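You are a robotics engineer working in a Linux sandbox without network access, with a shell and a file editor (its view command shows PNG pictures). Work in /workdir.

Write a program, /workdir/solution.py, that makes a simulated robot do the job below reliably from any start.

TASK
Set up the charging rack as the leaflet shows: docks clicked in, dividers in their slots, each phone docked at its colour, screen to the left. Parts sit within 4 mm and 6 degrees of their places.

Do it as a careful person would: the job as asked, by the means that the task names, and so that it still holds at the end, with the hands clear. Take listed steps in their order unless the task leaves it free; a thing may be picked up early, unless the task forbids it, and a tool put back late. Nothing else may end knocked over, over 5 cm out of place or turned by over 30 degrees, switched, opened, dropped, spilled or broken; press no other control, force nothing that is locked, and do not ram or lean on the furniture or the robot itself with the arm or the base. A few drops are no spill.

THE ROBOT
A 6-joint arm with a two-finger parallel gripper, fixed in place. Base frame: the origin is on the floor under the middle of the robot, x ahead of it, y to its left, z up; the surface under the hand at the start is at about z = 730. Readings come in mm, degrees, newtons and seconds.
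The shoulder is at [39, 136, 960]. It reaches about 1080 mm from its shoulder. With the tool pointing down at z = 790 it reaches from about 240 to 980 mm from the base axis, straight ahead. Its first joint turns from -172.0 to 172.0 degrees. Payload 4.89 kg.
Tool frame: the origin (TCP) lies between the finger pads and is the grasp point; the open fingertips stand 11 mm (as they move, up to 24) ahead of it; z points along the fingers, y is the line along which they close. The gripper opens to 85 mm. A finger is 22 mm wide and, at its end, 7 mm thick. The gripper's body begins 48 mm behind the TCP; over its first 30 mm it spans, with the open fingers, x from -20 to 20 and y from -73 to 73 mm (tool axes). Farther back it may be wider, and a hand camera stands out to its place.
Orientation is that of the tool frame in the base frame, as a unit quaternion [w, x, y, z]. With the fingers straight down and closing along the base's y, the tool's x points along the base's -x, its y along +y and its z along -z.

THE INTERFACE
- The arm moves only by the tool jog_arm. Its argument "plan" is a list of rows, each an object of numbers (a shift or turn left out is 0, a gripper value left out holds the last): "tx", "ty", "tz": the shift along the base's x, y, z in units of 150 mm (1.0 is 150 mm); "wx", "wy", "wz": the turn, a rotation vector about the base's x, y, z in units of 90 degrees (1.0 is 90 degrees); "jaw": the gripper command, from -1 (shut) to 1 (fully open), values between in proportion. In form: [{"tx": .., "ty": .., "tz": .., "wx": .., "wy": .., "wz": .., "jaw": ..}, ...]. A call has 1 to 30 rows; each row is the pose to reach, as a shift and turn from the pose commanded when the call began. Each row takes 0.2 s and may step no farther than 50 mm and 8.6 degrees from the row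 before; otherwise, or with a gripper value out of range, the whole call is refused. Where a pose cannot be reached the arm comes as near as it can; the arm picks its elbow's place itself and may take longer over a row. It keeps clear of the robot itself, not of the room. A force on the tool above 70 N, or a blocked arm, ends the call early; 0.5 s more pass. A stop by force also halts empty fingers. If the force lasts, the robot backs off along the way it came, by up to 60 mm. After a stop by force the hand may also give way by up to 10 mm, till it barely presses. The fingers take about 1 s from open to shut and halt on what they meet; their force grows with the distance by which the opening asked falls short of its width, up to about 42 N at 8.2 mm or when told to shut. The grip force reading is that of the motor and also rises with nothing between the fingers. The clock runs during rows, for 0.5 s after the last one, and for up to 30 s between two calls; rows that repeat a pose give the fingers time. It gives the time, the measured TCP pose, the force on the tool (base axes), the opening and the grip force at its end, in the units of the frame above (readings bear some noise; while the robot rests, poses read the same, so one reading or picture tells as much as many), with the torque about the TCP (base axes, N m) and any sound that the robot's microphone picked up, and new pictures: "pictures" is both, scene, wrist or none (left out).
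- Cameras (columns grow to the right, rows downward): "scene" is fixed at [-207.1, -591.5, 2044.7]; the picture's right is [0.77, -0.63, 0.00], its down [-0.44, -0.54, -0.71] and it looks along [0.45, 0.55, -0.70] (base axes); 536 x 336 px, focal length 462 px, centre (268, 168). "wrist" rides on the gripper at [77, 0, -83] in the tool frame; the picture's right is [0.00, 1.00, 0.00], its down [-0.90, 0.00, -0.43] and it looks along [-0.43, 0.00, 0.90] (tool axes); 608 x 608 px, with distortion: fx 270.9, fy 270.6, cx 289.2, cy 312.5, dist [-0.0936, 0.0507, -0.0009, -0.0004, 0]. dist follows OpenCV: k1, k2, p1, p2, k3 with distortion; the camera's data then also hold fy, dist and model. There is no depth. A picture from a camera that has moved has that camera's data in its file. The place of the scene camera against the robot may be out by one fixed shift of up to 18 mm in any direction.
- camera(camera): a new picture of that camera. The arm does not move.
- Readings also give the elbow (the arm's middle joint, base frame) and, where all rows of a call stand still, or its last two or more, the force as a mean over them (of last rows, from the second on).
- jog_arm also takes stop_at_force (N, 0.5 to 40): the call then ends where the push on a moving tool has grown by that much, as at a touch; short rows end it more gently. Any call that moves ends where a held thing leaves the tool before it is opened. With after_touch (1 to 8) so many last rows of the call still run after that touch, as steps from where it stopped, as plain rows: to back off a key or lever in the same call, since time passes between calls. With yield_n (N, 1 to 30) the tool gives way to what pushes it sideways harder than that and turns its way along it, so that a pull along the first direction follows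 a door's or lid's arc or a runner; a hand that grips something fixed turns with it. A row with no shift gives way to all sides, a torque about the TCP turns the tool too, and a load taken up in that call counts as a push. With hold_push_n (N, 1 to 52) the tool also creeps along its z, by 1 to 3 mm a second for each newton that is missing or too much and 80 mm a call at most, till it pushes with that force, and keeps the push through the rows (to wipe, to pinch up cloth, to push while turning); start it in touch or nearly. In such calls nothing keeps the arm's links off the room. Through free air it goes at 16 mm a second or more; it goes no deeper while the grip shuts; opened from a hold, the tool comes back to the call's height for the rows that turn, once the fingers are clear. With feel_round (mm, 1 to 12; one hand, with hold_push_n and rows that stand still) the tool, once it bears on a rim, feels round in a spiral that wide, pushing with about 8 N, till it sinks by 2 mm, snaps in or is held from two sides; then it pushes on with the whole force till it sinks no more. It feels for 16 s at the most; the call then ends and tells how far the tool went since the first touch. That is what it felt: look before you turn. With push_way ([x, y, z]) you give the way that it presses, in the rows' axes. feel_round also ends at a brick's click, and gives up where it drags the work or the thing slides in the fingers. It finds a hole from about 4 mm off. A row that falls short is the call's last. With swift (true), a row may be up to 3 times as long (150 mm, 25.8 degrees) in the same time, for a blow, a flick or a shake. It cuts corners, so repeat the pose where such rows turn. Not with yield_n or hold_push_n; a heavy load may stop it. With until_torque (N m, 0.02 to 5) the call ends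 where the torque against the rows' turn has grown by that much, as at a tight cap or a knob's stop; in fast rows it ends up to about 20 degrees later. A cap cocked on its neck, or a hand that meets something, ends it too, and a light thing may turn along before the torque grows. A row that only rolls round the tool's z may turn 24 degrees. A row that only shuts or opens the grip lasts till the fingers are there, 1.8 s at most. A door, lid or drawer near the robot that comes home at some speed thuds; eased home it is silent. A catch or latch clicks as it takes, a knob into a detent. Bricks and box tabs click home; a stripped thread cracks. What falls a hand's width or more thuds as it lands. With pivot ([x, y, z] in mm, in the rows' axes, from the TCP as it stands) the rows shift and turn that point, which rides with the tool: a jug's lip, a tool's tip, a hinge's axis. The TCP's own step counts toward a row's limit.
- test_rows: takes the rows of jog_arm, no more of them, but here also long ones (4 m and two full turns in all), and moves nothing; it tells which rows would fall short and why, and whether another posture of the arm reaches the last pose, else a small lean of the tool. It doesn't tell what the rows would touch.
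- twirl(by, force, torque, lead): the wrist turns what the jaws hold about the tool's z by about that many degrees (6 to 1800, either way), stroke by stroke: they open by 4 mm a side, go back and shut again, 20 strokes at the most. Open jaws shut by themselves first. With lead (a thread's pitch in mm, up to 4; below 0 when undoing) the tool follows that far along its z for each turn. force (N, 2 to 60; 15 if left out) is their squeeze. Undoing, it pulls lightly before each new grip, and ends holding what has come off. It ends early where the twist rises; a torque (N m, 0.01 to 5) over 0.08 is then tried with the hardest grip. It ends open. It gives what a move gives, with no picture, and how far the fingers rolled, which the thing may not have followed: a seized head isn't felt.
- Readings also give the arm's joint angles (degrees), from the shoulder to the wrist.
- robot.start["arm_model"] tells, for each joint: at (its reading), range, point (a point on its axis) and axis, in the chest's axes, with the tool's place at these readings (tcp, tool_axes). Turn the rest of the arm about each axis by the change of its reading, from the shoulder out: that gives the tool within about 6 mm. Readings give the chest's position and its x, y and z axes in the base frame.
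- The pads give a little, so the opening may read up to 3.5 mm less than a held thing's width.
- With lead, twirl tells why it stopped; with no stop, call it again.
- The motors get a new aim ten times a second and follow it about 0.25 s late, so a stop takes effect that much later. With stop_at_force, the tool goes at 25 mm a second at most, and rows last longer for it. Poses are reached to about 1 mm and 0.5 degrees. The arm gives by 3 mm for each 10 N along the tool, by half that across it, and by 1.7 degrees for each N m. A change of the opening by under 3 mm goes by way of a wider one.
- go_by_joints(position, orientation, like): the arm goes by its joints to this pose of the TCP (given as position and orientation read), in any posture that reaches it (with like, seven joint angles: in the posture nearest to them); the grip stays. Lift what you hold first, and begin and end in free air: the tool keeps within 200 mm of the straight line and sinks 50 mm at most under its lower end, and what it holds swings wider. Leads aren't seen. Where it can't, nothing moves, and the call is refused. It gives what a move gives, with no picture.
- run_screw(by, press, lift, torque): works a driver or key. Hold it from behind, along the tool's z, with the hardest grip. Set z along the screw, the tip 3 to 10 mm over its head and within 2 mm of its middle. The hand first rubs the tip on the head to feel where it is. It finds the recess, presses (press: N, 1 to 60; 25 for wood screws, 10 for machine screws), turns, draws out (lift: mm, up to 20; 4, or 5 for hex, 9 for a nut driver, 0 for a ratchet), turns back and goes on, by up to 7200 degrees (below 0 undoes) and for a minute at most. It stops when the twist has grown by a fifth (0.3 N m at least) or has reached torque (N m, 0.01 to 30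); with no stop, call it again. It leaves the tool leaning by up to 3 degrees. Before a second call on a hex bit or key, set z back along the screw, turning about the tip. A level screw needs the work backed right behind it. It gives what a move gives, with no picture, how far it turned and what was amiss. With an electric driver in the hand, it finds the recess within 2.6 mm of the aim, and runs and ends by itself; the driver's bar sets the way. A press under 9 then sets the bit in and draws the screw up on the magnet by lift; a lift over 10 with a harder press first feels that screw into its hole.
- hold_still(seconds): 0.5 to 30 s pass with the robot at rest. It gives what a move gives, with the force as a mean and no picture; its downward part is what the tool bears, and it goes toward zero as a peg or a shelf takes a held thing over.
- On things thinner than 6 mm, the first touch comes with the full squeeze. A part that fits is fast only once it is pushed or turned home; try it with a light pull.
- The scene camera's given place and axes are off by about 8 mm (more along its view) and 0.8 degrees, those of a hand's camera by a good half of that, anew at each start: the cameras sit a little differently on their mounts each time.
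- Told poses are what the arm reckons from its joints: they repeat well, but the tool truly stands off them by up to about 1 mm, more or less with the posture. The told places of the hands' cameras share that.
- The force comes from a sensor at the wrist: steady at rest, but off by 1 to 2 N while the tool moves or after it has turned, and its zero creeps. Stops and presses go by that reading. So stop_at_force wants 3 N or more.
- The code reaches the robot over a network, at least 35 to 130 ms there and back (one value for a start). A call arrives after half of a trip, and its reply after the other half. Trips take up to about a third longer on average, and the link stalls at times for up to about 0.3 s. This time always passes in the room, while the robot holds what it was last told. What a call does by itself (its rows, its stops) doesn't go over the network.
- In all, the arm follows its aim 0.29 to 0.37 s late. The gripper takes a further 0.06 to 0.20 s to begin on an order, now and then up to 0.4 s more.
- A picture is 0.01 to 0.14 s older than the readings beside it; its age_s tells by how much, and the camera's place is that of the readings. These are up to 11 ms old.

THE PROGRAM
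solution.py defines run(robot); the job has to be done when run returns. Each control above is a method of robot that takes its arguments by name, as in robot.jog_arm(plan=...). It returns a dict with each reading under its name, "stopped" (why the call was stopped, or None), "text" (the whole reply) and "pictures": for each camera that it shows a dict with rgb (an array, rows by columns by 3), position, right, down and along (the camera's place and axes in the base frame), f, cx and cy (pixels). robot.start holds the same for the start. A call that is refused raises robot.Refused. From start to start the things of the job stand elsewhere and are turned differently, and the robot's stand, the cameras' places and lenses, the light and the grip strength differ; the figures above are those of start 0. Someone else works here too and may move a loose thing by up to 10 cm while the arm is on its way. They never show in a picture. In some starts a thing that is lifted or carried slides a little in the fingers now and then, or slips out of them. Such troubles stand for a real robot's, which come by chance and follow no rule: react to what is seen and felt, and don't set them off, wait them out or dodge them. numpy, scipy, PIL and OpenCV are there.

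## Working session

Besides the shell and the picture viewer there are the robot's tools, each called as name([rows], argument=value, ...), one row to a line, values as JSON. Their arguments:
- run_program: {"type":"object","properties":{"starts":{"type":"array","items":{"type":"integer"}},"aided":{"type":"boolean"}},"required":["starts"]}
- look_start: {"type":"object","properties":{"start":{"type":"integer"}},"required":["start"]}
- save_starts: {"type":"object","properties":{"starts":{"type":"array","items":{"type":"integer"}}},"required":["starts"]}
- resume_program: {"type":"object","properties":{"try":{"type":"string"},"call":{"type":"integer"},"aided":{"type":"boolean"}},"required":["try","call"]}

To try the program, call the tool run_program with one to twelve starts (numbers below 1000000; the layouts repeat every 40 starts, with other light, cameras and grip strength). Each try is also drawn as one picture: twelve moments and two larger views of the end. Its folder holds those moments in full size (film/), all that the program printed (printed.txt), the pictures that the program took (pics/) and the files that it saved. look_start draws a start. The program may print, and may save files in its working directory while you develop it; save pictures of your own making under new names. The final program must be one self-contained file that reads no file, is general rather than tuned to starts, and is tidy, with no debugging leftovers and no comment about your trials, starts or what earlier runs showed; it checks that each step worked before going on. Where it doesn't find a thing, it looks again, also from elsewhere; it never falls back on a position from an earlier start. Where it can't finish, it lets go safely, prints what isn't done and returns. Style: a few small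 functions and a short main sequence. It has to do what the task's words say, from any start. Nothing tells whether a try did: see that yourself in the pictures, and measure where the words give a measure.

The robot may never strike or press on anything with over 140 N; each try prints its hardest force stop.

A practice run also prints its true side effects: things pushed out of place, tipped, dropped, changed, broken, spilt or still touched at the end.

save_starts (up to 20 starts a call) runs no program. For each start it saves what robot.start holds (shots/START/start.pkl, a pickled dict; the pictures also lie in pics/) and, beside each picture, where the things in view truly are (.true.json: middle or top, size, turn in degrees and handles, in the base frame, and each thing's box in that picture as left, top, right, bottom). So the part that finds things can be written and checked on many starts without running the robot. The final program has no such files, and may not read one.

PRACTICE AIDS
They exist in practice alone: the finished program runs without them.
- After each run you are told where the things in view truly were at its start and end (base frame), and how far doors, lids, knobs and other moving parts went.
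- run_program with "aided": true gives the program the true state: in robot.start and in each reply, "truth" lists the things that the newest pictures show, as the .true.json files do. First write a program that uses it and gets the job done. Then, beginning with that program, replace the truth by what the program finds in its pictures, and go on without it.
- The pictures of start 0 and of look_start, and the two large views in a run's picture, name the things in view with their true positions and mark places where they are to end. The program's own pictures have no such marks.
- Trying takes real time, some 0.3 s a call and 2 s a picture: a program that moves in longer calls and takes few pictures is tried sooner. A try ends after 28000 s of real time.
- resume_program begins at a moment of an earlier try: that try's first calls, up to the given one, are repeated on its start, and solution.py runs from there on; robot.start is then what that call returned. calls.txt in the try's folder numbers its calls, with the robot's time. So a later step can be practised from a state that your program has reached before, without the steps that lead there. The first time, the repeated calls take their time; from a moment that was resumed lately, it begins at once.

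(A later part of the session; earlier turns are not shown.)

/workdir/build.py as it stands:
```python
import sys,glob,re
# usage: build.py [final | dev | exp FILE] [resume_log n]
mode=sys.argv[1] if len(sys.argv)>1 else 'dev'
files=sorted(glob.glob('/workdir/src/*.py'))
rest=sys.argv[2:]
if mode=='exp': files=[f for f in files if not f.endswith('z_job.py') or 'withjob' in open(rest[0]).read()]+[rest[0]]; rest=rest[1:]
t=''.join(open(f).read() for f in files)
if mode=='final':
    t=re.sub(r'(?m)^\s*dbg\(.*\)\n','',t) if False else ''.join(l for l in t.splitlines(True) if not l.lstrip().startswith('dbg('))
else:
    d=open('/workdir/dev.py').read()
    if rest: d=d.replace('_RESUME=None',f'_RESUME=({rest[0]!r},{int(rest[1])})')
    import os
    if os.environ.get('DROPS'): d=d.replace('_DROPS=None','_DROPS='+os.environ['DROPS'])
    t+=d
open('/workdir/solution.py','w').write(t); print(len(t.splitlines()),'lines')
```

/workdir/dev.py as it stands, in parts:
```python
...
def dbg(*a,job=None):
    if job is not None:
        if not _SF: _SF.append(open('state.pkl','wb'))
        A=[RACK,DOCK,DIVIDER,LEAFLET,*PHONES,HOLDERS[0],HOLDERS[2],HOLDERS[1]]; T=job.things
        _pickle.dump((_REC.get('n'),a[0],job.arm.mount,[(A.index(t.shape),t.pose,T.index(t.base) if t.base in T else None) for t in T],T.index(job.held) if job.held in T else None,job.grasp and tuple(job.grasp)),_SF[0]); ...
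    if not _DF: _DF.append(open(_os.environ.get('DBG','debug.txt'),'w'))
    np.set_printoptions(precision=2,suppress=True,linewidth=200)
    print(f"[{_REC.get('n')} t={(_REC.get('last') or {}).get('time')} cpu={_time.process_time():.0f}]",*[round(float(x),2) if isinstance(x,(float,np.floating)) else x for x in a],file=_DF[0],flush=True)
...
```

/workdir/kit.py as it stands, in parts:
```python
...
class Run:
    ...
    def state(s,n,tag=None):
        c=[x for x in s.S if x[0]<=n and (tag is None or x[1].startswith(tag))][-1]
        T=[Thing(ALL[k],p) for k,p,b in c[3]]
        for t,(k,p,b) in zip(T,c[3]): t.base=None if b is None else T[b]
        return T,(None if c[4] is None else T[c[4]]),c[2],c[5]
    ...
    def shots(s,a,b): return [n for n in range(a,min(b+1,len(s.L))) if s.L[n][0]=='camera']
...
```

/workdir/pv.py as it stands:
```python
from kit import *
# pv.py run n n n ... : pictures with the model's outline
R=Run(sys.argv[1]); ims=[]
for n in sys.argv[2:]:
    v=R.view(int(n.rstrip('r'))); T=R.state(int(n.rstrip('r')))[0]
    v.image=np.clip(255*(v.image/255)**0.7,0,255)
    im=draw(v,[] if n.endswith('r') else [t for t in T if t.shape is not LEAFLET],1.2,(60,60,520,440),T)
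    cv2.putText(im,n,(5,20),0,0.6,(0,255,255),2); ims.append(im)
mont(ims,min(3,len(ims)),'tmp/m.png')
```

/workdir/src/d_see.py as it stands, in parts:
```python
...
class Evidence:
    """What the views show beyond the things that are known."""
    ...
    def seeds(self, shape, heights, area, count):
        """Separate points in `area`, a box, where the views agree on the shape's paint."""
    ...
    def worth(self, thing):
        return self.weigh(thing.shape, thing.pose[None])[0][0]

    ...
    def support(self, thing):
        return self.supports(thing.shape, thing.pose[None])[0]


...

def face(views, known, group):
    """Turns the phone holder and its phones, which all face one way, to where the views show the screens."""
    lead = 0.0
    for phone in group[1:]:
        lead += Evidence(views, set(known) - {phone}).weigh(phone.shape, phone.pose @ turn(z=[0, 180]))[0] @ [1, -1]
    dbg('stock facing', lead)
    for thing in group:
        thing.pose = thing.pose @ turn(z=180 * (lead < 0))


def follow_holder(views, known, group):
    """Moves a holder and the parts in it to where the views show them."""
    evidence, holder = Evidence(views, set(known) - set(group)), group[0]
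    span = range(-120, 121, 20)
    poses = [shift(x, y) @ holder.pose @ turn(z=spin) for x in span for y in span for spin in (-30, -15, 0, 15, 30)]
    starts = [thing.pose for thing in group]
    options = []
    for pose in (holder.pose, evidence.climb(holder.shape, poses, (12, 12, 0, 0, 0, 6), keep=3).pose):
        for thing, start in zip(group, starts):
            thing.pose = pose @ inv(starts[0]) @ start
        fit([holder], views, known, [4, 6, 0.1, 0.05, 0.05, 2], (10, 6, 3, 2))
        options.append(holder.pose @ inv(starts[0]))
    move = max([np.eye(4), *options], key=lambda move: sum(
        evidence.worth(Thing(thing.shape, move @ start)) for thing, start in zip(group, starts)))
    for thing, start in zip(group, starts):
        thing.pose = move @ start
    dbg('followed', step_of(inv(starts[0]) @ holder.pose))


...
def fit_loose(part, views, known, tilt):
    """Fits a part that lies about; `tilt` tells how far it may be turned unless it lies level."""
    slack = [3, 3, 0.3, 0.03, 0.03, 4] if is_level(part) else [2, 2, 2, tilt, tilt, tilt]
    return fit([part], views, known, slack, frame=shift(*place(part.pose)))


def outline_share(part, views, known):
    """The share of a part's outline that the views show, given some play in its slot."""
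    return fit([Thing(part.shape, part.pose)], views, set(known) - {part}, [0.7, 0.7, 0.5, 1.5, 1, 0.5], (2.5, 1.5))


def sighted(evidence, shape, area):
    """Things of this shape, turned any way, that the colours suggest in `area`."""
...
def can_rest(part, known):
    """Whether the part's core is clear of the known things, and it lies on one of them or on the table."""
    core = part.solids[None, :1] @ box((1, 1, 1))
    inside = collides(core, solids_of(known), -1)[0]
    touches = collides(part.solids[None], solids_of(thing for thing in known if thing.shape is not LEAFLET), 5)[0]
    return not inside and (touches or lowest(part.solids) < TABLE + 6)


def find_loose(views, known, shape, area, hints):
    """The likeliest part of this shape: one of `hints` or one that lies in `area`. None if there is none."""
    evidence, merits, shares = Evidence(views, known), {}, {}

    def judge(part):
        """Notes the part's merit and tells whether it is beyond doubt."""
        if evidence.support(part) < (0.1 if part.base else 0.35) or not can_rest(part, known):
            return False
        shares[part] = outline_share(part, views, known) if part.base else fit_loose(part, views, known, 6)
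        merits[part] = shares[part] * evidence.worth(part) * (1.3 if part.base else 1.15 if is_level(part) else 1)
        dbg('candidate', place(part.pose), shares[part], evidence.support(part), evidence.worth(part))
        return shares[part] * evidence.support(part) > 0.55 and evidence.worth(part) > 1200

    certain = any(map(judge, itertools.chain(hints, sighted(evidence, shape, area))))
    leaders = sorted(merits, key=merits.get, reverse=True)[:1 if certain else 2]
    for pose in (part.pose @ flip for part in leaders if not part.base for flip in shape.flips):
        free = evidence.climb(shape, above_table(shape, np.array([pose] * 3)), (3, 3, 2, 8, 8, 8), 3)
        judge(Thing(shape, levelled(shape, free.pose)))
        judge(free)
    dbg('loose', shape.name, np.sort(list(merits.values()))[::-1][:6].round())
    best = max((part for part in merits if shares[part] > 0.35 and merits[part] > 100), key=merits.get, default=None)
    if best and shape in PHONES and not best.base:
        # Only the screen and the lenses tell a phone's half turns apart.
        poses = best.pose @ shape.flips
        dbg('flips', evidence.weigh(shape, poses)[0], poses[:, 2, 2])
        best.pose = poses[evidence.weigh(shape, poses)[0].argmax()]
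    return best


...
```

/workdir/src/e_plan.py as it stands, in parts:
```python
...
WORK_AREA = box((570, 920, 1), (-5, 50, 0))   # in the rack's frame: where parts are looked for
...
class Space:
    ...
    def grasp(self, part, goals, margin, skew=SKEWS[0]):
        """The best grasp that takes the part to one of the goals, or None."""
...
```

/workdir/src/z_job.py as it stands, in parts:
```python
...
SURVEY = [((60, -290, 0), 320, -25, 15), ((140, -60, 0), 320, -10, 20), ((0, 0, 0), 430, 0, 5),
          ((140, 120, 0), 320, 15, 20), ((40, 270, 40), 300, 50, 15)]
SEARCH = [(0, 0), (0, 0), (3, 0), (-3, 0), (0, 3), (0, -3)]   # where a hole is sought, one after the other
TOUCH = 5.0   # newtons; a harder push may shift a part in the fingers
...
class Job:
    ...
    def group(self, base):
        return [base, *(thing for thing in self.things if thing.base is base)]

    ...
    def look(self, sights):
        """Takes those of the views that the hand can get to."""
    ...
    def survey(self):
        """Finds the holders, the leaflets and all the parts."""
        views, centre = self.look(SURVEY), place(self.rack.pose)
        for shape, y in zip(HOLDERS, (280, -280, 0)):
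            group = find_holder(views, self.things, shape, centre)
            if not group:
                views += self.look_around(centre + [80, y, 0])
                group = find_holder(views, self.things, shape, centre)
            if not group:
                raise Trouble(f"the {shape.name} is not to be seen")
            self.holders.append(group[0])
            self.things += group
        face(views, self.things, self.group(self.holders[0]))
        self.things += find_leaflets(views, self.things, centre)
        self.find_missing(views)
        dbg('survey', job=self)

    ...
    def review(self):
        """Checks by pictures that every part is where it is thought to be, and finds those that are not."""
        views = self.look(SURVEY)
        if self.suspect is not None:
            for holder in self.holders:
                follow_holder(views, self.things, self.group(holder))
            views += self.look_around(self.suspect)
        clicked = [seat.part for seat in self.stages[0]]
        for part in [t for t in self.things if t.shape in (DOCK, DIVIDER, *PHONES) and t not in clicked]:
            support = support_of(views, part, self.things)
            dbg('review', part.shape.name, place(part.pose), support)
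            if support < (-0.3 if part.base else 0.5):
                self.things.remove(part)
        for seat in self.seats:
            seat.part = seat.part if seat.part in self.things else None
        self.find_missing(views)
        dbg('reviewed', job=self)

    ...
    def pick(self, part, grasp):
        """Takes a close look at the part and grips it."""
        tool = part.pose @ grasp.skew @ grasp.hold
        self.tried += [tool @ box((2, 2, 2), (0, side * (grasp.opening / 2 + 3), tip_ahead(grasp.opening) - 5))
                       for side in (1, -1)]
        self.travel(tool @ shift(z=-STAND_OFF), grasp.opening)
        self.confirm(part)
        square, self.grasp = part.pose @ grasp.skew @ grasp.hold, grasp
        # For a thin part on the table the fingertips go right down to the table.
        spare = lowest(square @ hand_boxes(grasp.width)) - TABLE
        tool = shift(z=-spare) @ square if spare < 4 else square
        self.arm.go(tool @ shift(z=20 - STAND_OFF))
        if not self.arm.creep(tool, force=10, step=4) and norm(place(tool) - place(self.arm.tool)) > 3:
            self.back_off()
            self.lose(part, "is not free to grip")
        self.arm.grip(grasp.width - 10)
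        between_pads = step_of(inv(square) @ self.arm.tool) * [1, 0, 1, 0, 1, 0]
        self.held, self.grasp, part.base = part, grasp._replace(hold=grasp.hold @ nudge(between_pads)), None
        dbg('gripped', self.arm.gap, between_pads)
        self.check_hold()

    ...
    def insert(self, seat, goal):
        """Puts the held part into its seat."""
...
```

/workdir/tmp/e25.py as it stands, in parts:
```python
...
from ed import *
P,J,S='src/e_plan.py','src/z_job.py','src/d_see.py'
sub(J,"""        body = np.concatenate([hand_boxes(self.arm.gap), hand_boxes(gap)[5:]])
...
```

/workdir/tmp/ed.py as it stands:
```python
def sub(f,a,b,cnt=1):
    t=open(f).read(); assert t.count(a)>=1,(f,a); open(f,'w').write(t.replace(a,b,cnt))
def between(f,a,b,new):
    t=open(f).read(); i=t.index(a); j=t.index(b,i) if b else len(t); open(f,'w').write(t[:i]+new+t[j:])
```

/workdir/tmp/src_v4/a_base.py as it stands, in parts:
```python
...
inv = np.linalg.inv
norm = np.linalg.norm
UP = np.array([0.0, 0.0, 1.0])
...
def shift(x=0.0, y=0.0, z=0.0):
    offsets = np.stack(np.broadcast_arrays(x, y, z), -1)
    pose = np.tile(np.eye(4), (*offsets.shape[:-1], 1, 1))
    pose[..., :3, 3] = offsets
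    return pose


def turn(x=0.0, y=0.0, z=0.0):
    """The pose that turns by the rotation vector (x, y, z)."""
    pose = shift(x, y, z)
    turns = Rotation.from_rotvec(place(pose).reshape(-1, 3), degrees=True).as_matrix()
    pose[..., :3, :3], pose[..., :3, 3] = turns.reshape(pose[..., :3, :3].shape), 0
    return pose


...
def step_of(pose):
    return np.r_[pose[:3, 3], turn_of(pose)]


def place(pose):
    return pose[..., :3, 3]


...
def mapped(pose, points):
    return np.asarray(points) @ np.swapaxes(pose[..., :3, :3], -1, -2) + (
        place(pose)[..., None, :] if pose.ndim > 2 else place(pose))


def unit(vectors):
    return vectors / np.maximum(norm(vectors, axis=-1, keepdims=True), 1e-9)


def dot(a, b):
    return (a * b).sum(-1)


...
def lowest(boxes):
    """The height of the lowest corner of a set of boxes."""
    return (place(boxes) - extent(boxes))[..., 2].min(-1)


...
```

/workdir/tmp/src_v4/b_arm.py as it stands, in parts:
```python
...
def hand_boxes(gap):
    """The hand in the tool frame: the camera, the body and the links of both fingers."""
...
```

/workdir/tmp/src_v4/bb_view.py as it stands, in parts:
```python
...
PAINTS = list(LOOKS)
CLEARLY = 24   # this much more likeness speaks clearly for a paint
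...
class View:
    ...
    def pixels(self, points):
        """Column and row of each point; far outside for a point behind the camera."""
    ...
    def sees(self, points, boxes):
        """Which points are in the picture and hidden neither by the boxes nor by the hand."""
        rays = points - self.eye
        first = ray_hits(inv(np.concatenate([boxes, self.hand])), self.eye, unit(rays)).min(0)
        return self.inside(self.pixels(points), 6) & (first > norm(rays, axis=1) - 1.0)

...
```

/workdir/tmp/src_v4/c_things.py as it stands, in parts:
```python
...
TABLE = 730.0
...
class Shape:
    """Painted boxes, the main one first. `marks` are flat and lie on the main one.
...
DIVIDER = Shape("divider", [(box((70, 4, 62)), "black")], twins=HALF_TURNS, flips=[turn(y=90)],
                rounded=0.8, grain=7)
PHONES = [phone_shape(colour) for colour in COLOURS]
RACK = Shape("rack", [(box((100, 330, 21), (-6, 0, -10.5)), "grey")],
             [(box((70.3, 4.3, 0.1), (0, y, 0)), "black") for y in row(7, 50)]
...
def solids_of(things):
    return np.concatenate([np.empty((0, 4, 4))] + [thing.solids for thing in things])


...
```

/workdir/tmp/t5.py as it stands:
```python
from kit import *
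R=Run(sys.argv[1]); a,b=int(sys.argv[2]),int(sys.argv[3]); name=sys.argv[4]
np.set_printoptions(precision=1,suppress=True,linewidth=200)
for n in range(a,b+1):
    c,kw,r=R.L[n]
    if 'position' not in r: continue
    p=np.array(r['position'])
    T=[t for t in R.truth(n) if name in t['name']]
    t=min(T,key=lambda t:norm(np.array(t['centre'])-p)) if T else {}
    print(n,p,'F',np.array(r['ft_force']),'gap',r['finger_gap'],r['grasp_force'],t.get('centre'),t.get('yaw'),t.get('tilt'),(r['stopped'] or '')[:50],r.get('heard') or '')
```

```bash
cd /workdir && ./py tmp/t5.py 020_start137 418 543 "white phone" | cut -c1-130 | awk '{k=$(NF-1)" "$NF; if(k!=p || NR%12==0) print; p=k}' | head -50; ./py pv.py 020_start137 422 433 451 471 489 500
```

```text
419 [791.1 391.7 933.9] F [ 0.6 -1.5 -0.5] gap 85.1 0.1 [856.0, 454.0, 734.0] -134.0 90  
425 [836.6 416.3 750.6] F [ 0.   0.  -0.1] gap 58.1 21.5 [856.0, 454.0, 735.0] -147.0 90  
426 [837.1 416.2 792.7] F [ 0.   0.  -1.8] gap 58.1 21.8 [856.0, 454.0, 777.0] -113.0 90  
427 [470.8 249.2 791.4] F [ 1.6 -2.9 -2. ] gap 58.1 21.7 [501.0, 219.0, 776.0] -40.0 89  
428 [470.7 249.3 791.4] F [ 1.6 -2.9 -2.2] gap 58.1 21.6 [501.0, 219.0, 776.0] -43.0 89  
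429 [471.  249.5 750.8] F [0.  0.1 0.2] gap 58.1 21.5 [501.0, 219.0, 735.0] -60.0 90 stopped in row 26: the force on the tool chan
430 [471.  249.5 750.8] F [0.3 0.  0. ] gap 74.4 0.0 [501.0, 219.0, 734.0] 135.0 90  
432 [460.6 259.7 791.3] F [-0.1 -0.6 -1.7] gap 74.4 0.0 [501.0, 219.0, 734.0] 135.0 90  
436 [489.5 231.5 752. ] F [-0.3  0.1  0. ] gap 58.1 21.2 [501.0, 220.0, 735.0] 123.0 90  
437 [489.6 231.  793.5] F [ 0.7 -0.3 -1.9] gap 58.1 21.0 [501.0, 219.0, 776.0] 121.0 90  
438 [680.5 119.8 880. ] F [-0.1  0.3  1.4] gap 58.1 21.7 [681.0, 137.0, 863.0] 90.0 180  
439 [680.2 120.7 853.8] F [ 1.  -0.1  1.3] gap 58.1 20.9 [680.0, 138.0, 837.0] 90.0 180 stopped in row 19: the force on the tool c
440 [680.3 126.7 856.6] F [-0.4 -0.1 -1.1] gap 58.1 21.3 [680.0, 144.0, 840.0] 90.0 180  
441 [680.6 127.  853.8] F [0.7 0.8 0.2] gap 58.1 21.4 [681.0, 144.0, 837.0] 90.0 180 stopped in row 10: the force on the tool chan
442 [679.2 126.2 842.9] F [ 0.1  0.7 -0.4] gap 58.1 20.9 [679.0, 144.0, 826.0] 90.0 179 stopped in row 2: it sank and bears again,
443 [679.6 126.  842.8] F [0.6 0.4 1.1] gap 58.1 21.2 [680.0, 144.0, 826.0] 90.0 179 stopped in row 12: the force on the tool chan
444 [679.6 126.  842.8] F [ 0.  -0.3 -0.5] gap 74.4 0.0 [680.0, 143.0, 826.0] 90.0 178  
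445 [679.5  87.5 881.4] F [ 0.   0.2 -0.6] gap 74.4 0.1 [680.0, 143.0, 826.0] 90.0 178  
447 [680.8 145.  911. ] F [0.  0.7 1.3] gap 0.0 14.3 [681.0, 143.0, 826.0] 90.0 178 stopped in row 7: the force on the tool change
449 [679.3 144.6 930.2] F [ 0.1 -0.3 -0.9] gap 0.0 19.2 [680.0, 143.0, 826.0] 90.0 178  
464 [734.9 144.5 925.5] F [-1.7  2.   0.7] gap 85.1 0.1 [680.0, 143.0, 826.0] 90.0 178  
474 [680.7 144.7 876.8] F [ 0.2 -0.1 -0.1] gap 8.8 23.9 [680.0, 145.0, 826.0] 90.0 180  
477 [681.  137.1 887.6] F [-0.1 -0.4  0.8] gap 8.8 23.9 [681.0, 137.0, 837.0] 90.0 180 stopped in row 21: the force on the tool ch
478 [681.2 144.6 890.3] F [ 0.1 -0.3 -1.2] gap 8.8 23.9 [681.0, 145.0, 840.0] 90.0 180  
479 [681.2 144.9 887.7] F [0. 0. 0.] gap 8.8 23.8 [681.0, 145.0, 837.0] 90.0 180 stopped in row 11: the force on the tool changed 
480 [680.8 146.5 876.6] F [ 0.2 -0.1  0. ] gap 8.8 23.6 [680.0, 146.0, 826.0] 90.0 179 stopped in row 2: it sank and bears again, 
481 [680.6 145.4 876.6] F [ 0.3  0.  -0.1] gap 8.8 24.1 [680.0, 145.0, 826.0] 90.0 180 stopped in row 13: the force on the tool ch
482 [680.6 145.3 876.6] F [ 0.1  0.1 -0.6] gap 25.3 0.1 [680.0, 146.0, 826.0] 90.0 180  
485 [680.9 144.4 911.1] F [ 0.  -0.2 -0.3] gap 0.0 17.0 [680.0, 146.0, 826.0] 90.0 180 stopped in row 8: the force on the tool cha
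487 [680.  144.3 929.6] F [ 0.   0.  -0.3] gap 0.0 17.0 [680.0, 146.0, 826.0] 90.0 179  
493 [680.8 126.5 884.6] F [-0.1  0.4 -1.6] gap 58.1 22.1 [681.0, 146.0, 868.0] 90.0 179  
494 [522.9 193.2 809.8] F [ 1.9 -1.3 -0.9] gap 58.1 22.6 [512.0, 198.0, 787.0] -21.0 105  
495 [512.6 207.6 794.5] F [ 2.6 -1.7 -0.5] gap 58.1 22.5 [501.0, 220.0, 775.0] 124.0 89  
496 [512.5 206.3 753.9] F [-0.6  0.5  0.9] gap 58.1 22.4 [500.0, 219.0, 735.0] 42.0 90 stopped in row 26: the force on the tool ch
497 [512.4 206.3 753.9] F [-0.7  0.3  0.5] gap 74.4 0.0 [500.0, 219.0, 734.0] -46.0 90  
503 [488.7 230.5 751.6] F [0.3 0.1 0.3] gap 58.1 21.5 [500.0, 218.0, 735.0] -179.0 90  
504 [488.7 230.1 793.3] F [-0.1 -0.1 -1.5] gap 58.1 21.8 [500.0, 218.0, 776.0] 158.0 90  
505 [680.2 120.6 879.1] F [-0.1  0.9  1.5] gap 58.1 21.2 [680.0, 138.0, 862.0] 90.0 1  
506 [680.3 120.2 854.1] F [0.1 0.3 0.5] gap 58.1 21.8 [680.0, 137.0, 837.0] 90.0 0 stopped in row 19: the force on the tool change
507 [679.7 127.8 857.3] F [ 0.1 -0.6 -1.4] gap 58.1 21.7 [680.0, 145.0, 841.0] 90.0 0  
508 [680.3 127.5 837. ] F [-0.6  0.9  1. ] gap 58.1 21.7 [680.0, 145.0, 820.0] 90.0 0 stopped in row 29: the force on the tool cha
509 [680.3 127.4 837. ] F [0.3 1.  1.3] gap 58.1 21.7 [680.0, 144.0, 820.0] 90.0 0 stopped in row 9: the force on the tool changed
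510 [680.2 127.5 837.1] F [ 0.6  0.2 -0.6] gap 74.4 0.1 [680.0, 145.0, 820.0] 90.0 0  
513 [679.9 144.1 905. ] F [0.2 0.2 0.6] gap 0.0 14.1 [680.0, 145.0, 820.0] 90.0 0 stopped in row 9: the force on the tool changed 
514 [680.  145.2 929.9] F [ 0.   0.  -0.5] gap 0.0 16.5 [680.0, 145.0, 820.0] 90.0 0  
519 [722.3 522.1 851.9] F [0.1 0.1 0.7] gap 24.9 0.2 [680.0, 145.0, 820.0] 90.0 0  
523 [680.5  87.5 893.2] F [0.  0.2 0.6] gap 8.8 24.0 [680.0, 145.0, 820.0] 90.0 0 stopped in row 18: the force on the tool changed
524 [680.5  94.4 896.2] F [ 0.3  0.  -1.6] gap 8.8 23.8 [680.0, 145.0, 820.0] 90.0 0  
525 [680.2  94.7 890.6] F [-0.3 -0.3  0.1] gap 8.8 23.5 [680.0, 145.0, 820.0] 90.0 0 stopped in row 15: the force on the tool chan
526 [679.6  94.3 876.2] F [ 0.2  0.  -0.5] gap 8.8 23.6 [680.0, 145.0, 820.0] 90.0 0 stopped in row 2: it sank and bears again, or
```

View /workdir/tmp/m.png

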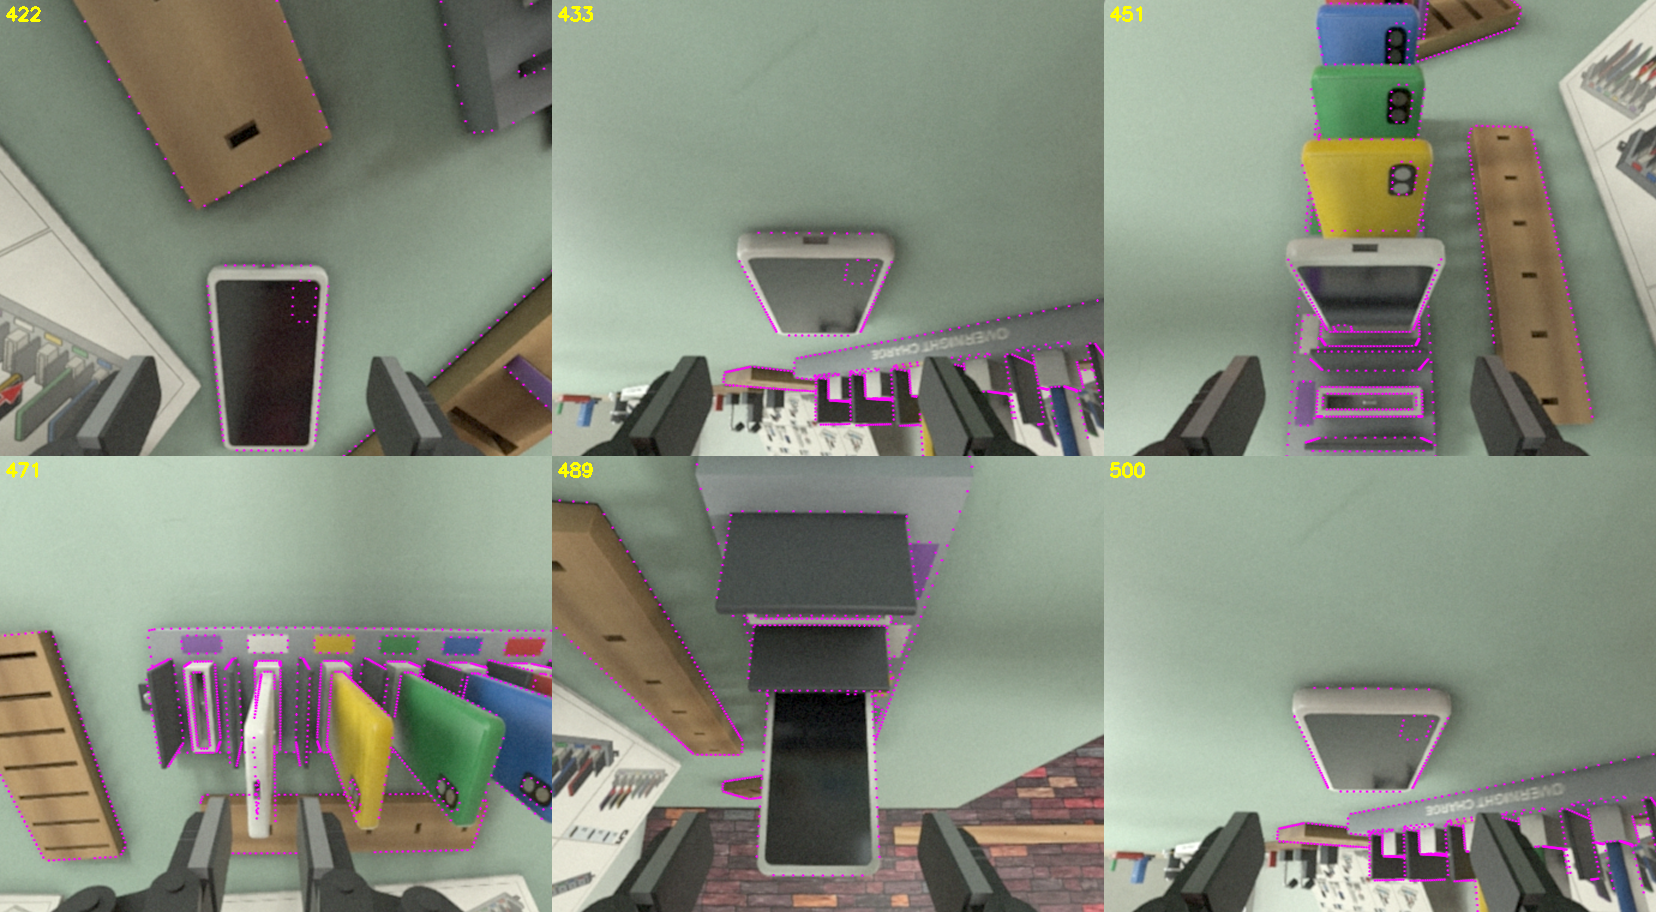

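```bash
cd /workdir && cat > tmp/e26.py <<'E'
import sys; sys.path.insert(0,'tmp')
from ed import *
P,J,S,C='src/e_plan.py','src/z_job.py','src/d_see.py','src/c_things.py'
sub(C,"""RACK = Shape(""","""# Points on a phone's dark features, each with the outward area that it stands for: screen, lenses, socket.
FEATURES = np.array([(x, 4.5, z, 0, 200, 0) for x in (-15, 0, 15) for z in range(-45, 46, 15)]
                    + [(x, -4.5, z, 0, -30, 0) for x in (15, 20) for z in (38, 43, 47, 52)]
                    + [(x, 0, -61, 0, 0, -16) for x in (-3, 0, 3)])
RACK = Shape(""")
between(S,"def face(views, known, group):","def follow_holder",'''def facings(views, known, phone):
    """For each of the phone's flips: the pixels on its dark features that are dark, less those of its colour."""
    poses, others = phone.pose @ phone.shape.flips, solids_of(set(known) - {phone})
    points, areas = mapped(poses, FEATURES[:, :3]), FEATURES[:, 3:] @ np.swapaxes(poses[:, :3, :3], 1, 2)
    points, areas, net = points.reshape(-1, 3), areas.reshape(-1, 3), np.zeros(points[..., 0].size)
    for view in views:
        # Seen at a low angle the glass is a mirror, so such views count for little.
        slant = dot(unit(areas), unit(view.eye - points))
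        seen = view.sees(points, others) & (slant > 0)
        u, v = np.rint(view.pixels(points[seen])).astype(int).T
        like = np.float32(view.like[:, v, u])
        dark = like[[PAINTS.index("glass"), PAINTS.index("black")]].max(0) - like[phone.shape.paints[0]]
        size = norm(areas, axis=1) * slant ** 3 * view.focal.prod() / norm(view.eye - points, axis=1) ** 2
        net[seen] += size[seen] * np.tanh(dark / CLEARLY)
    return net.reshape(len(poses), -1).sum(1)


def face(views, known, group):
    """Turns the phone holder and its phones, which all face one way, to where the views show the screens."""
    lead = sum(facings(views, known, phone) @ [1, 0, 0, -1] for phone in group[1:])
    dbg('stock facing', lead)
    for thing in group:
        thing.pose = thing.pose @ turn(z=180 * (lead < 0))


''')
between(S,"        # Only the screen and the lenses tell","    return best","""        dbg('flips', facings(views, known, best))
        best.pose = best.pose @ shape.flips[facings(views, known, best).argmax()]
""")
E
python tmp/e26.py; cat > tmp/g3.py <<'E'
import os; os.environ['UPTO']='z'
from kit import *
import kit
kit.dbg=lambda *a,**k:None
np.set_printoptions(precision=0,suppress=True,linewidth=220)
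for d in sys.argv[1:]:
    R=Run(d); sts=[s for s in R.S if s[1] in('survey','reviewed')]; done=set()
    for st in sts:
        T=R.state(st[0],st[1])[0]; ph=[t for t in T if t.shape in PHONES]
        loose=[t for t in ph if t.base is None]
        if not(st is sts[0] or st is sts[-1] or loose): continue
        views=[R.view(k) for k in R.shots(st[0]-(17 if loose else 10),st[0])]
        if loose and st is not sts[-1]:
            for t in loose: print('   ',st[0],t.shape.name,place(t.pose),facings(views,T,t),'up %.1f screen %.1f'%(t.pose[2,2],t.pose[2,1]))
        else: print(d,st[0],*['%s %d'%(t.shape.name[0],facings(views,T,t)@[1,0,0,-1]) for t in ph],flush=True)
    del R
E
./py tmp/g3.py 020_start137 020_start80 020_start83 020_start84 020_start125 020_start62 020_start67 > tmp/o1.txt & ./py tmp/g3.py 019_start52 019_start54 019_start55 019_start56 019_start58 017_start60 017_start64 017_start70 018_start47 015_start242 > tmp/o2.txt; wait; cat tmp/o1.txt tmp/o2.txt
```

```text
020_start137 25 b 42 y 94 p 245 r 351 w 211 g 512
    420 white phone [856. 454. 735.] [  804. 10161.   384. 10176.] up 0.0 screen -1.0
020_start137 542 b 6 y 0 p 526 r 78 g 0 w 1
020_start80 25 b -5 y 1 p 0 r 10 w 53 g 178
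    360 blue phone [477. 479. 791.] [1142. -355.  838.   55.] up 1.0 screen -0.0
020_start80 450 y 0 p 551 r 90 w 23 g 39 b 26
020_start83 25 b -9 y 0 p 0 r 4 w 30 g 116
    481 white phone [752. 586. 790.] [1512.  206. 1764. -211.] up -1.0 screen 0.0
020_start83 566 b 55 y 62 p 572 r 86 g 59 w 72
020_start84 25 b 21 y 17 p 0 r 0 w 3 g 39
    431 green phone [754. 626. 794.] [1084.  334. 1292. -208.] up -1.0 screen 0.0
    504 green phone [501. 391. 734.] [   524. -10960.   -753. -10963.] up 0.0 screen -1.0
020_start84 579 b 51 y 0 p 595 r 75 w 7 g 31
020_start125 25 b -15 y 2 p 8 r 31 w 96 g 312
    404 yellow phone [465. 423. 734.] [   451. -10976.   -610. -10977.] up -0.0 screen -1.0
020_start125 465 b 53 p 538 r 101 w 8 g 34 y 0
020_start62 25 b 5 y 28 p 128 r 299 w 261 g 540
    371 red phone [632. 470. 737.] [   667. -13306.   -726. -13306.] up 0.0 screen -1.0
020_start62 493 b 6 y 0 p 644 w 15 g 30 r 77
020_start67 25 b -5 y 0 p 3 r 20 w 68 g 215
020_start67 105 b -12 y 1 p 3 r 26 w 103 g 328
019_start52 25 b 1 y 11 p 39 r 142 w 295 g 459
019_start52 454 b 6 y 0 p 511 r 71 w 16 g 0
019_start54 25 b 115 y 42 p 106 r 20 w 8 g 102
    412 blue phone [438. 484. 791.] [1120.  109. 1386. -288.] up -1.0 screen 0.0
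    688 blue phone [580. 263. 809.] [5716.  117. 5730.  632.] up -0.0 screen 1.0
019_start54 793 y 0 p 626 r 81 w 25 g 26 b 79
019_start55 25 b -1 y 1 p 24 r 106 w 204 g 440
019_start55 500 y 0 p 604 w 35 g 32 r 99 b 53
019_start56 25 b -2 y 0 p 12 r 69 w 148 g 425
019_start56 425 b 72 y 0 p 573 r 78 w 7 g 35
019_start58 25 b 53 y 37 p 36 r 5 w 24 g 117
    466 purple phone [585. 607. 745.] [   872. -16283.  -1026. -16283.] up 0.2 screen -1.0
019_start58 492 b 13 y 0 r 88 w 25 g 34 p 671
017_start60 25 b 23 y 5 p 2 r 3 w 27 g 117
017_start60 394 b 5 y 0 p 605 r 77 w 15 g 5
017_start64 25 b 26 y 49 p 96 r 265 w 366 g 536
017_start64 366 b 55 y 10 p 603 r 93 w 7 g 64
017_start70 25 b 126 y 72 p 22 r 20 w 4 g 10
017_start70 362 b 69 y 0 p 599 r 85 w 20 g 18
018_start47 25 b 5 y 28 p 108 r 280 w 285 g 488
    390 yellow phone [453. 546. 734.] [   677. -14073.   -818. -14073.] up -0.0 screen -1.0
018_start47 451 b 6 p 555 r 91 w 12 g 17 y 0
015_start242 25 b 69 y 181 p 339 r 389 w 270 g 495
    452 blue phone [572. 279. 734.] [12962.   688. 12962.   755.] up 0.0 screen 1.0
    505 blue phone [680. 328. 805.] [   99. -3132.  -172. -3119.] up 0.0 screen -1.0
015_start242 604 y 0 p 627 r 74 w 16 g 21 b 36
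```

```bash
cd /workdir && cat > tmp/e27.py <<'E'
import sys; sys.path.insert(0,'tmp')
from ed import *
P,J,S,C='src/e_plan.py','src/z_job.py','src/d_see.py','src/c_things.py'
between(S,"def face(views, known, group):","def follow_holder",'''def screen_lead(views, known, phone):
    """How much better the phone fits the views facing as it does than turned round."""
    return facings(views, known, phone) @ [1, 0, 0, -1]


def face(views, known, group):
    """Turns the phone holder and its phones, which all face one way, to where the views show the screens."""
    lead = sum(screen_lead(views, known, phone) for phone in group[1:])
    dbg('stock facing', lead)
    for thing in group:
        thing.pose = thing.pose @ turn(z=180 * (lead < 0))


''')
sub(J,"""SEARCH = [""","""ALONG_RACK = [((0, y, 100), 260, 85, 35) for y in (80, -60)]
SEARCH = [""")
sub(J,"""        face(views, self.things, self.group(self.holders[0]))
""","""        views += self.look([(mapped(inv(self.rack.pose), place(self.holders[0].pose) + 70 * UP), 280, 0, 30)])
        face(views, self.things, self.group(self.holders[0]))
""")
sub(J,"""        views = self.look(SURVEY)
        if self.suspect is not None:
""","""        docked = [seat for seat in self.stages[2] if seat.part]
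        views = self.look(SURVEY + ALONG_RACK * bool(docked))
        for seat in docked:
            dbg('lead', seat.shape.name, screen_lead(views, self.things, seat.part))
            if screen_lead(views, self.things, seat.part) < -100:
                seat.part.pose, seat.part = seat.part.pose @ turn(z=180), None
        if self.suspect is not None:
""")
sub(J,"""        # For a thin part on the table the fingertips go right down to the table.
        spare = lowest(square @ hand_boxes(grasp.width)) - TABLE
        tool = shift(z=-spare) @ square if spare < 4 else square
""","""        # For a thin part the fingertips go right down to what it lies on.
        spare = lowest(square @ hand_boxes(grasp.width)) - max(lowest(part.solids), TABLE)
        tool = shift(z=-spare) @ square if -1 < spare < 4 else square
""")
E
python tmp/e27.py; cat > tmp/g2.py <<'E'
import os; os.environ['UPTO']='z'
from kit import *
import kit
kit.dbg=lambda *a,**k:None
np.set_printoptions(precision=2,suppress=True,linewidth=200)
R=Run('020_start66'); n=370; shape=DIVIDER
T=R.state(386,'reviewed')[0]; good=[t for t in T if t.shape is shape and t.base is None][0]; known=[t for t in T if t is not good]
views=[R.view(k) for k in R.shots(n-17,n)]
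ev=Evidence(views,known)
print(ev.seeds(shape, TABLE + np.array([4, 15, 30, 50, 75]), known[0].pose@WORK_AREA, 12).round().tolist())
c=good; print(step_of(c.pose),ev.support(c),ev.worth(c),can_rest(c,known))
for q in sighted(ev,shape,known[0].pose@WORK_AREA): print(step_of(q.pose),q.pose[2,:3],ev.support(q),ev.worth(q),can_rest(q,known))
E
./py tmp/g2.py
```

```text
[[722.0, 46.0, 760.0], [678.0, 146.0, 734.0], [866.0, 830.0, 805.0], [930.0, -18.0, 734.0], [682.0, -90.0, 745.0], [678.0, 498.0, 734.0], [958.0, 354.0, 805.0], [634.0, -90.0, 745.0], [750.0, 822.0, 805.0], [958.0, 294.0, 805.0], [550.0, 830.0, 805.0], [706.0, 258.0, 760.0]]
[716.61  42.03 750.1  -53.77  89.77 -89.6 ] 0.9664615985925806 21675.40387215472 True
[715.22  42.03 749.8  -84.68 -53.74  43.98] [ 0.05 -0.99 -0.12] 0.9721605367128147 22180.12825137889 False
[ 683.89  179.52  743.16   40.03  -88.12 -116.65] [-0.11  0.97  0.23] 0.6975007890342644 1551.4818850032586 False
[875.34 844.86 820.08 -31.07  -6.8  -21.01] [ 0.21 -0.48  0.85] 0.9485491642279807 2784.728389328874 False
[979.88  -2.51 775.42  -4.65 101.34   0.09] [-0.98 -0.04 -0.2 ] 0.6590148200495639 1278.1769875407945 False
[ 743.13 -132.6   776.07   77.07   40.55  -30.79] [-0.73  0.68  0.07] 0.5656419150566385 1668.370644423573 False
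[ 680.87  465.42  749.   -101.     23.85  -49.46] [ 0.35 -0.92 -0.16] 0.4465041030477365 805.5640111971604 False
[963.75 356.38 807.64  53.88  47.21  63.36] [-0.08  0.92  0.38] 0.5743699010050245 1753.1432043712962 False
[ 646.64 -162.14  776.26  -96.35   95.65   67.89] [-0.83  0.23 -0.5 ] -0.3866905964918447 -154.73169458532684 True
[821.68 849.92 810.81  11.8   75.5  -28.12] [-0.96 -0.13  0.25] 0.8111766775580415 1793.3872812076136 False
[966.51 348.82 811.87 -91.75  -2.93 -31.84] [ 0.38 -0.93 -0.  ] 0.5754289422832142 1702.8048922024839 False
[546.51 844.53 821.98  -9.54 170.48 -55.84] [ 0.03 -0.59 -0.81] 0.8039854701827668 882.7570566356414 False
[680.81 287.81 768.33  57.13  71.78  59.76] [-0.24  0.97  0.06] 0.6283596729943088 1660.1406639930697 False
```

```bash
cd /workdir && cat > tmp/e28.py <<'E'
import sys; sys.path.insert(0,'tmp')
from ed import *
P,J,S,C='src/e_plan.py','src/z_job.py','src/d_see.py','src/c_things.py'
sub(S,"""        if evidence.support(part) < (0.1 if part.base else 0.35) or not can_rest(part, known):
            return False
        shares[part] = outline_share(part, views, known) if part.base else fit_loose(part, views, known, 6)
""","""        if evidence.support(part) < (0.1 if part.base else 0.35):
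            return False
        shares[part] = outline_share(part, views, known) if part.base else fit_loose(part, views, known, 6)
        if not can_rest(part, known):
            return False
""")
E
python tmp/e28.py; (./py tmp/l5.py 020_start66:370:div 020_start66:411:div 020_start66:477:div 019_start54:504:blue 020_start137:420:white 020_start84:431:green > tmp/o1.txt & ./py tmp/l1.py 014_start201:25 014_start206:25 014_start219:25 014_start242:25:316:393 014_start250:25:319 014_start277:25 012_start179:75:110 ; wait; cat tmp/o1.txt)
```

```text
014_start201 25    => dock [620.7 435.3 746.8] lean 0 err [0.3 1.7 0.2] 0 6s
014_start206 25    => dock [860.7 622.6 738.9] lean 90 err [ 0.3 -1.6  0.1] 90 7s
014_start219 25    => dock [882.3  99.1 738.9] lean 90 6s
   => dock [881.9 445.8 747. ] lean 0 err [ 0.1 -0.8  0. ] 0 6s
014_start242 25    => dock [821.3 404.3 747.9] lean 23 err [-0.3 -1.3  0.1] 24 7s
   => dock [849.9  79.5 747.2] lean 22 7s
014_start242 316    => divider [500.8 242.6 732.7] lean 91 err [ 0.2 -1.6 -0.7] 90 4s
014_start242 393    => divider [500.9 270.3 760.8] lean 0 err [ 0.1 -1.3  0.2] 180 12s
014_start250 25    => dock [793.8 165.7 747.1] lean 0 6s
   => dock [750.3 537.9 741. ] lean 93 err [ 0.7  1.1 -2. ] 90 6s
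014_start250 319    => divider [500.1 317.7 759.9] lean 1 err [-0.1  0.3  1.1] 0 20s
014_start277 25    => dock [896.3 576.6 738.9] lean 90 err [0.7 0.4 0.1] 90 5s
   => dock [788.2 583.4 746.9] lean 0 err [0.8 0.6 0.1] 0 5s
   => dock [844.8 232.2 746.4] lean 0 6s
012_start179 75    => dock [536.8 268.  740.3] lean 95 10s
012_start179 110    => dock [515.1 276.7 739. ] lean 90 9s
020_start66:370:div => [716.7  42.  749.7] lean 90  err [-0.7 -0.   1.3] 90 5s
020_start66:411:div => [715.9  40.2 749.7] lean 90  err [-0.9 -0.2  1.3] 90 4s
020_start66:477:div => [713.5  36.2 749.7] lean 90  err [-0.5 -0.2  1.3] 90 4s
019_start54:504:blue => [580.3 263.  807.7] lean 90  err [-0.3 -1.  -2.7] 90 10s
020_start137:420:white => [855.7 453.8 735.4] lean 89  err [ 0.3  0.2 -1.4] 90 9s
020_start84:431:green => [754.4 625.8 794.2] lean 1  err [-0.4  0.2  1.8] 0 7s
```

```bash
cd /workdir && grep -v "review \|followed\|candidate" runs/020_start84/debug.txt | awk '/EMULATED DROP phone/{f=1} f' | cut -c1-170 | head -42; ./py tmp/t5.py 020_start84 433 490 "green" | cut -c1-110 | head -40
```

```text
[411 t=1108.0 cpu=203] EMULATED DROP phone 0.0 [754.  620.4 895.6]
[413 t=1112.9 cpu=203] TROUBLE the green phone is not in the fingers
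[431 t=1149.0 cpu=222] loose green phone [6549. 6007. 5716. 5675. 4100. 4057.]
[431 t=1149.0 cpu=222] flips [8817.22 5832.7  8817.22 5358.61] [-1.  1.  1. -1.]
[431 t=1149.0 cpu=222] reviewed
[431 t=1149.0 cpu=229] grasp green phone [754.42 625.81 794.2 ] False 58.0 74.0 [  0.    15.81 -63.58] [-7.11 34.37  0.34] [ 90. -55.   0.]
[433 t=1170.8 cpu=229] before pick green phone [ 754.42  625.81  794.2   119.14 -134.69   -1.07]
[433 t=1170.8 cpu=229] at pick green phone [ 754.85  625.39  794.38  120.1  -133.83   -1.07] 0.84 0.87
[436 t=1176.7 cpu=229] gripped 58.0 [-0.48  0.    0.01 -0.    0.29 -0.  ]
[437 t=1180.2 cpu=229] lifted 0.63 1.59 0.0
[440 t=1196.6 cpu=230] lowered 5.0 [ 0.49  0.29 -0.2  -0.09  0.11  0.22] True
[442 t=1201.2 cpu=231] grasp green phone [500.18 321.42 734.5 ] True 58.0 74.0 [ 0.   15.81 58.58] [-90. -55.   0.] [-90.24  34.87  -0.07]
[445 t=1210.7 cpu=231] before pick green phone [500.18 321.42 734.5   90.     0.     0.  ]
[445 t=1210.7 cpu=231] at pick green phone [501.34 323.55 734.21  90.     0.15   0.15] 0.64 0.68
[448 t=1216.7 cpu=231] gripped 58.0 [-0.3   0.   -0.73 -0.    0.45  0.  ]
[449 t=1220.2 cpu=231] lifted 89.92 1.9 1.0
[451 t=1229.4 cpu=232] lowered 5.0 [ 0.81 -0.43  0.16 -0.22 -0.19  0.13] True
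[453 t=1235.0 cpu=232] lowered 5.0 [ 0.36  0.1  16.9  -0.22 -0.35  0.18] True
[454 t=1243.3 cpu=232] felt [0.45 3.25 5.48] stopped in row 2: it sank and bears again, or is held from two sides; the commanded pose is now the measured one
[455 t=1245.6 cpu=232] lowered 8.0 [ 0.18  0.25  5.45 -0.4  -0.02  0.16] True
[459 t=1254.4 cpu=232] pressed 10 5.07 True
[460 t=1256.2 cpu=232] pressed 20 5.07 True
[461 t=1257.5 cpu=244] grasp green phone [679.89 345.26 825.48] False 58.0 74.0 [ -0.   -18.49 -12.94] [-90.29 -55.13  -0.08] [-0. 35. -0.]
[463 t=1273.2 cpu=244] before pick green phone [ 679.89  345.26  825.48   -0.4  -179.93   -0.2 ]
[463 t=1273.2 cpu=245] at pick green phone [ 679.83  345.09  825.55   -0.73 -179.93   -0.2 ] 0.63 0.88
[466 t=1279.2 cpu=245] gripped 58.0 [-0.02  0.   -0.45 -0.   -0.11  0.  ]
[467 t=1282.6 cpu=245] lifted 0.12 1.1 0.0
[470 t=1296.1 cpu=245] lowered 5.0 [-0.42 -4.25  0.01  0.06 -0.03  0.11] True
[472 t=1300.6 cpu=245] grasp green phone [499.71 321.64 734.5 ] True 58.0 74.0 [ -0.   -18.68  10.78] [ -0. -30.  -0.] [89.5  60.13  0.09]
[474 t=1304.0 cpu=246] before pick green phone [499.71 321.64 734.5  -69.28  69.28 -69.28]
[474 t=1304.0 cpu=246] at pick green phone [499.23 321.12 734.29 -68.94  69.81 -69.81] 0.59 0.95
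[477 t=1309.8 cpu=246] gripped 58.0 [-0.64 -0.    0.52 -0.    0.16 -0.  ]
[478 t=1313.3 cpu=246] lifted -89.96 1.72 -1.0
[481 t=1326.3 cpu=246] lowered 5.0 [-0.31  0.26 -8.56  0.2   0.1   0.  ] True
[481 t=1326.3 cpu=246] TROUBLE the green phone does not meet the rim
[484 t=1336.8 cpu=247] lowered 5.0 [ 0.31  0.37  8.4   0.04 -0.04  0.07] True
[504 t=1380.1 cpu=266] loose green phone [20897. 18612. 18498. 17618. 17595.  2593.]
[504 t=1380.1 cpu=266] flips [23781.33  3442.42 22828.89  3442.42] [ 0. -0. -0.  0.]
[504 t=1380.1 cpu=266] reviewed
[504 t=1380.1 cpu=267] grasp green phone [500.7  390.52 734.37] True 58.0 74.0 [ -0.   -17.37  17.37] [ 89.67 -45.     0.  ] [89.51 45.13  0.08]
[507 t=1399.6 cpu=267] before pick green phone [500.7  390.52 734.37 -90.     0.26  -0.26]
[507 t=1399.6 cpu=267] at pick green phone [500.68 389.25 734.12 -90.     0.13  -0.13] 0.68 0.84
434 [719.7 628.9 886.3] F [ 5.7 -0.9  0.9] gap 74.0 0.2 [754.0, 626.0, 796.0] -7.0 0  
435 [740.2 626.6 858.3] F [ 0.2  0.6 -0.1] gap 74.0 0.0 [754.0, 626.0, 796.0] -7.0 0  
436 [740.2 626.7 858.4] F [0.  0.9 0.2] gap 58.0 18.2 [754.0, 625.0, 796.0] -7.0 0  
437 [738.7 626.5 900.1] F [-0.2  0.  -1.8] gap 58.0 18.6 [753.0, 626.0, 838.0] -7.0 1  
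438 [483.6 565.1 882. ] F [-5.  -5.2 -4.4] gap 58.0 18.4 [484.0, 503.0, 867.0] 49.0 89  
439 [499.8 385.4 792.1] F [-5.4 -4.5 -4.1] gap 58.0 18.2 [501.0, 323.0, 777.0] 51.0 89  
440 [500.  385.3 750.1] F [-0.2 -0.1  0.6] gap 58.0 18.9 [501.0, 323.0, 736.0] 26.0 90 stopped in row 28: the 
441 [500.  385.3 750. ] F [-0.1 -0.1  0.3] gap 74.4 0.0 [501.0, 323.0, 734.0] -90.0 90  
442 [499.2 430.7 780.8] F [-0.3  0.  -0.5] gap 74.4 0.1 [501.0, 323.0, 734.0] -90.0 90  
443 [500.1 218.3 822.3] F [8.4 4.8 2.3] gap 74.4 0.0 [501.0, 323.0, 734.0] -90.0 90  
444 [500.7 217.4 782. ] F [9.4 6.1 2.9] gap 74.4 0.1 [501.0, 323.0, 734.0] -90.0 90  
446 [500.6 236.9 771. ] F [8.6 5.8 2.6] gap 74.4 0.1 [501.0, 323.0, 734.0] -90.0 90  
447 [501.7 264.2 749.7] F [ 0.3 -0.1  0.3] gap 74.4 0.1 [501.0, 323.0, 734.0] -90.0 90  
448 [501.8 264.2 750.2] F [1.  1.  2.9] gap 58.0 17.7 [502.0, 324.0, 735.0] 109.0 90  
449 [501.8 264.7 791.9] F [ 0.1 -1.2 -1.7] gap 58.0 17.8 [502.0, 324.0, 776.0] -130.0 90  
450 [679.9 353.8 921.8] F [ 0.  -4.  -3.3] gap 58.0 18.2 [679.0, 338.0, 862.0] -90.0 179  
451 [680.6 353.9 896.9] F [ 0.9 -0.2  0.8] gap 58.0 17.7 [680.0, 338.0, 837.0] -90.0 179 stopped in row 19: th
452 [679.9 361.1 899.6] F [ 0.1  0.2 -1.1] gap 58.0 18.7 [679.0, 346.0, 840.0] -91.0 179  
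453 [680.  361.4 896.8] F [-0.2 -1.2  0.3] gap 58.0 18.4 [680.0, 346.0, 837.0] -90.0 179 stopped in row 11: th
454 [680.5 364.5 885.4] F [-0.7 -1.1  0.5] gap 58.0 17.7 [680.0, 347.0, 826.0] -90.0 178 stopped in row 2: it 
455 [680.6 365.  885.3] F [0.5 0.4 0.6] gap 58.0 17.6 [680.0, 347.0, 826.0] -90.0 178 stopped in row 9: the fo
456 [680.5 364.9 885.3] F [ 0.3  0.4 -0.1] gap 74.8 0.1 [680.0, 348.0, 826.0] -90.0 177  
457 [680.8 395.6 930.9] F [ 0.7 -0.5 -0.4] gap 74.8 0.0 [680.0, 348.0, 826.0] -90.0 177  
458 [679.6 345.1 921.2] F [0.3 0.8 0.6] gap 0.0 14.7 [680.0, 348.0, 826.0] -90.0 177  
459 [680.5 345.7 910.7] F [-0.5  0.2  1. ] gap 0.0 10.0 [680.0, 348.0, 826.0] -90.0 177 stopped in row 7: the 
460 [680.8 345.8 910.7] F [-0.1 -0.1  0.9] gap 0.0 10.1 [680.0, 348.0, 826.0] -90.0 177 stopped in row 6: the 
461 [679.5 344.7 930.3] F [-0.2 -0.2 -0.5] gap 0.0 15.4 [680.0, 348.0, 826.0] -90.0 177  
462 [679.7 281.6 870.3] F [-0.7  2.4  0.4] gap 74.4 0.0 [680.0, 348.0, 826.0] -90.0 177  
464 [678.9 297.7 857.8] F [-0.5  2.5  0.5] gap 74.4 0.2 [680.0, 348.0, 826.0] -90.0 177  
465 [680.1 326.3 838.6] F [ 0.8 -0.2 -0.3] gap 74.4 0.1 [680.0, 348.0, 826.0] -90.0 177  
466 [680.1 326.2 838.7] F [0.3 0.3 0.1] gap 58.0 18.6 [681.0, 348.0, 826.0] -90.0 176  
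467 [680.  326.5 880.7] F [-0.9 -0.2 -1.3] gap 58.0 18.6 [680.0, 349.0, 868.0] -90.0 176  
468 [486.1 321.3 795.2] F [-4.4 -1.4 -1. ] gap 58.0 18.2 [499.0, 321.0, 773.0] 178.0 86  
469 [486.  321.3 795. ] F [-4.1 -1.8 -0.9] gap 58.0 18.5 [499.0, 321.0, 773.0] 178.0 86  
470 [486.5 321.6 757.6] F [-0.3  0.4  1.2] gap 58.0 18.6 [499.0, 321.0, 735.0] 89.0 90 stopped in row 24: the 
471 [486.5 321.6 757.6] F [0.  0.9 0.6] gap 74.4 0.0 [499.0, 321.0, 734.0] 0.0 90  
472 [455.3 321.5 801.9] F [-0.1 -0.8 -0.9] gap 74.4 0.0 [499.0, 321.0, 734.0] 0.0 90  
473 [538.2 321.1 801.8] F [-0.3 -2.5 -1.4] gap 74.4 0.0 [499.0, 321.0, 734.0] 0.0 90  
475 [527.3 321.3 782.3] F [ 0.  -1.6 -0.2] gap 74.4 0.1 [499.0, 321.0, 734.0] 0.0 90  
476 [509.9 320.7 753. ] F [ 0.3  0.1 -0.4] gap 74.4 0.1 [499.0, 321.0, 734.0] 0.0 90  
```

```bash
cd /workdir && DROPS='(1,1,1)' python build.py dev
```

```text
1531 lines
```

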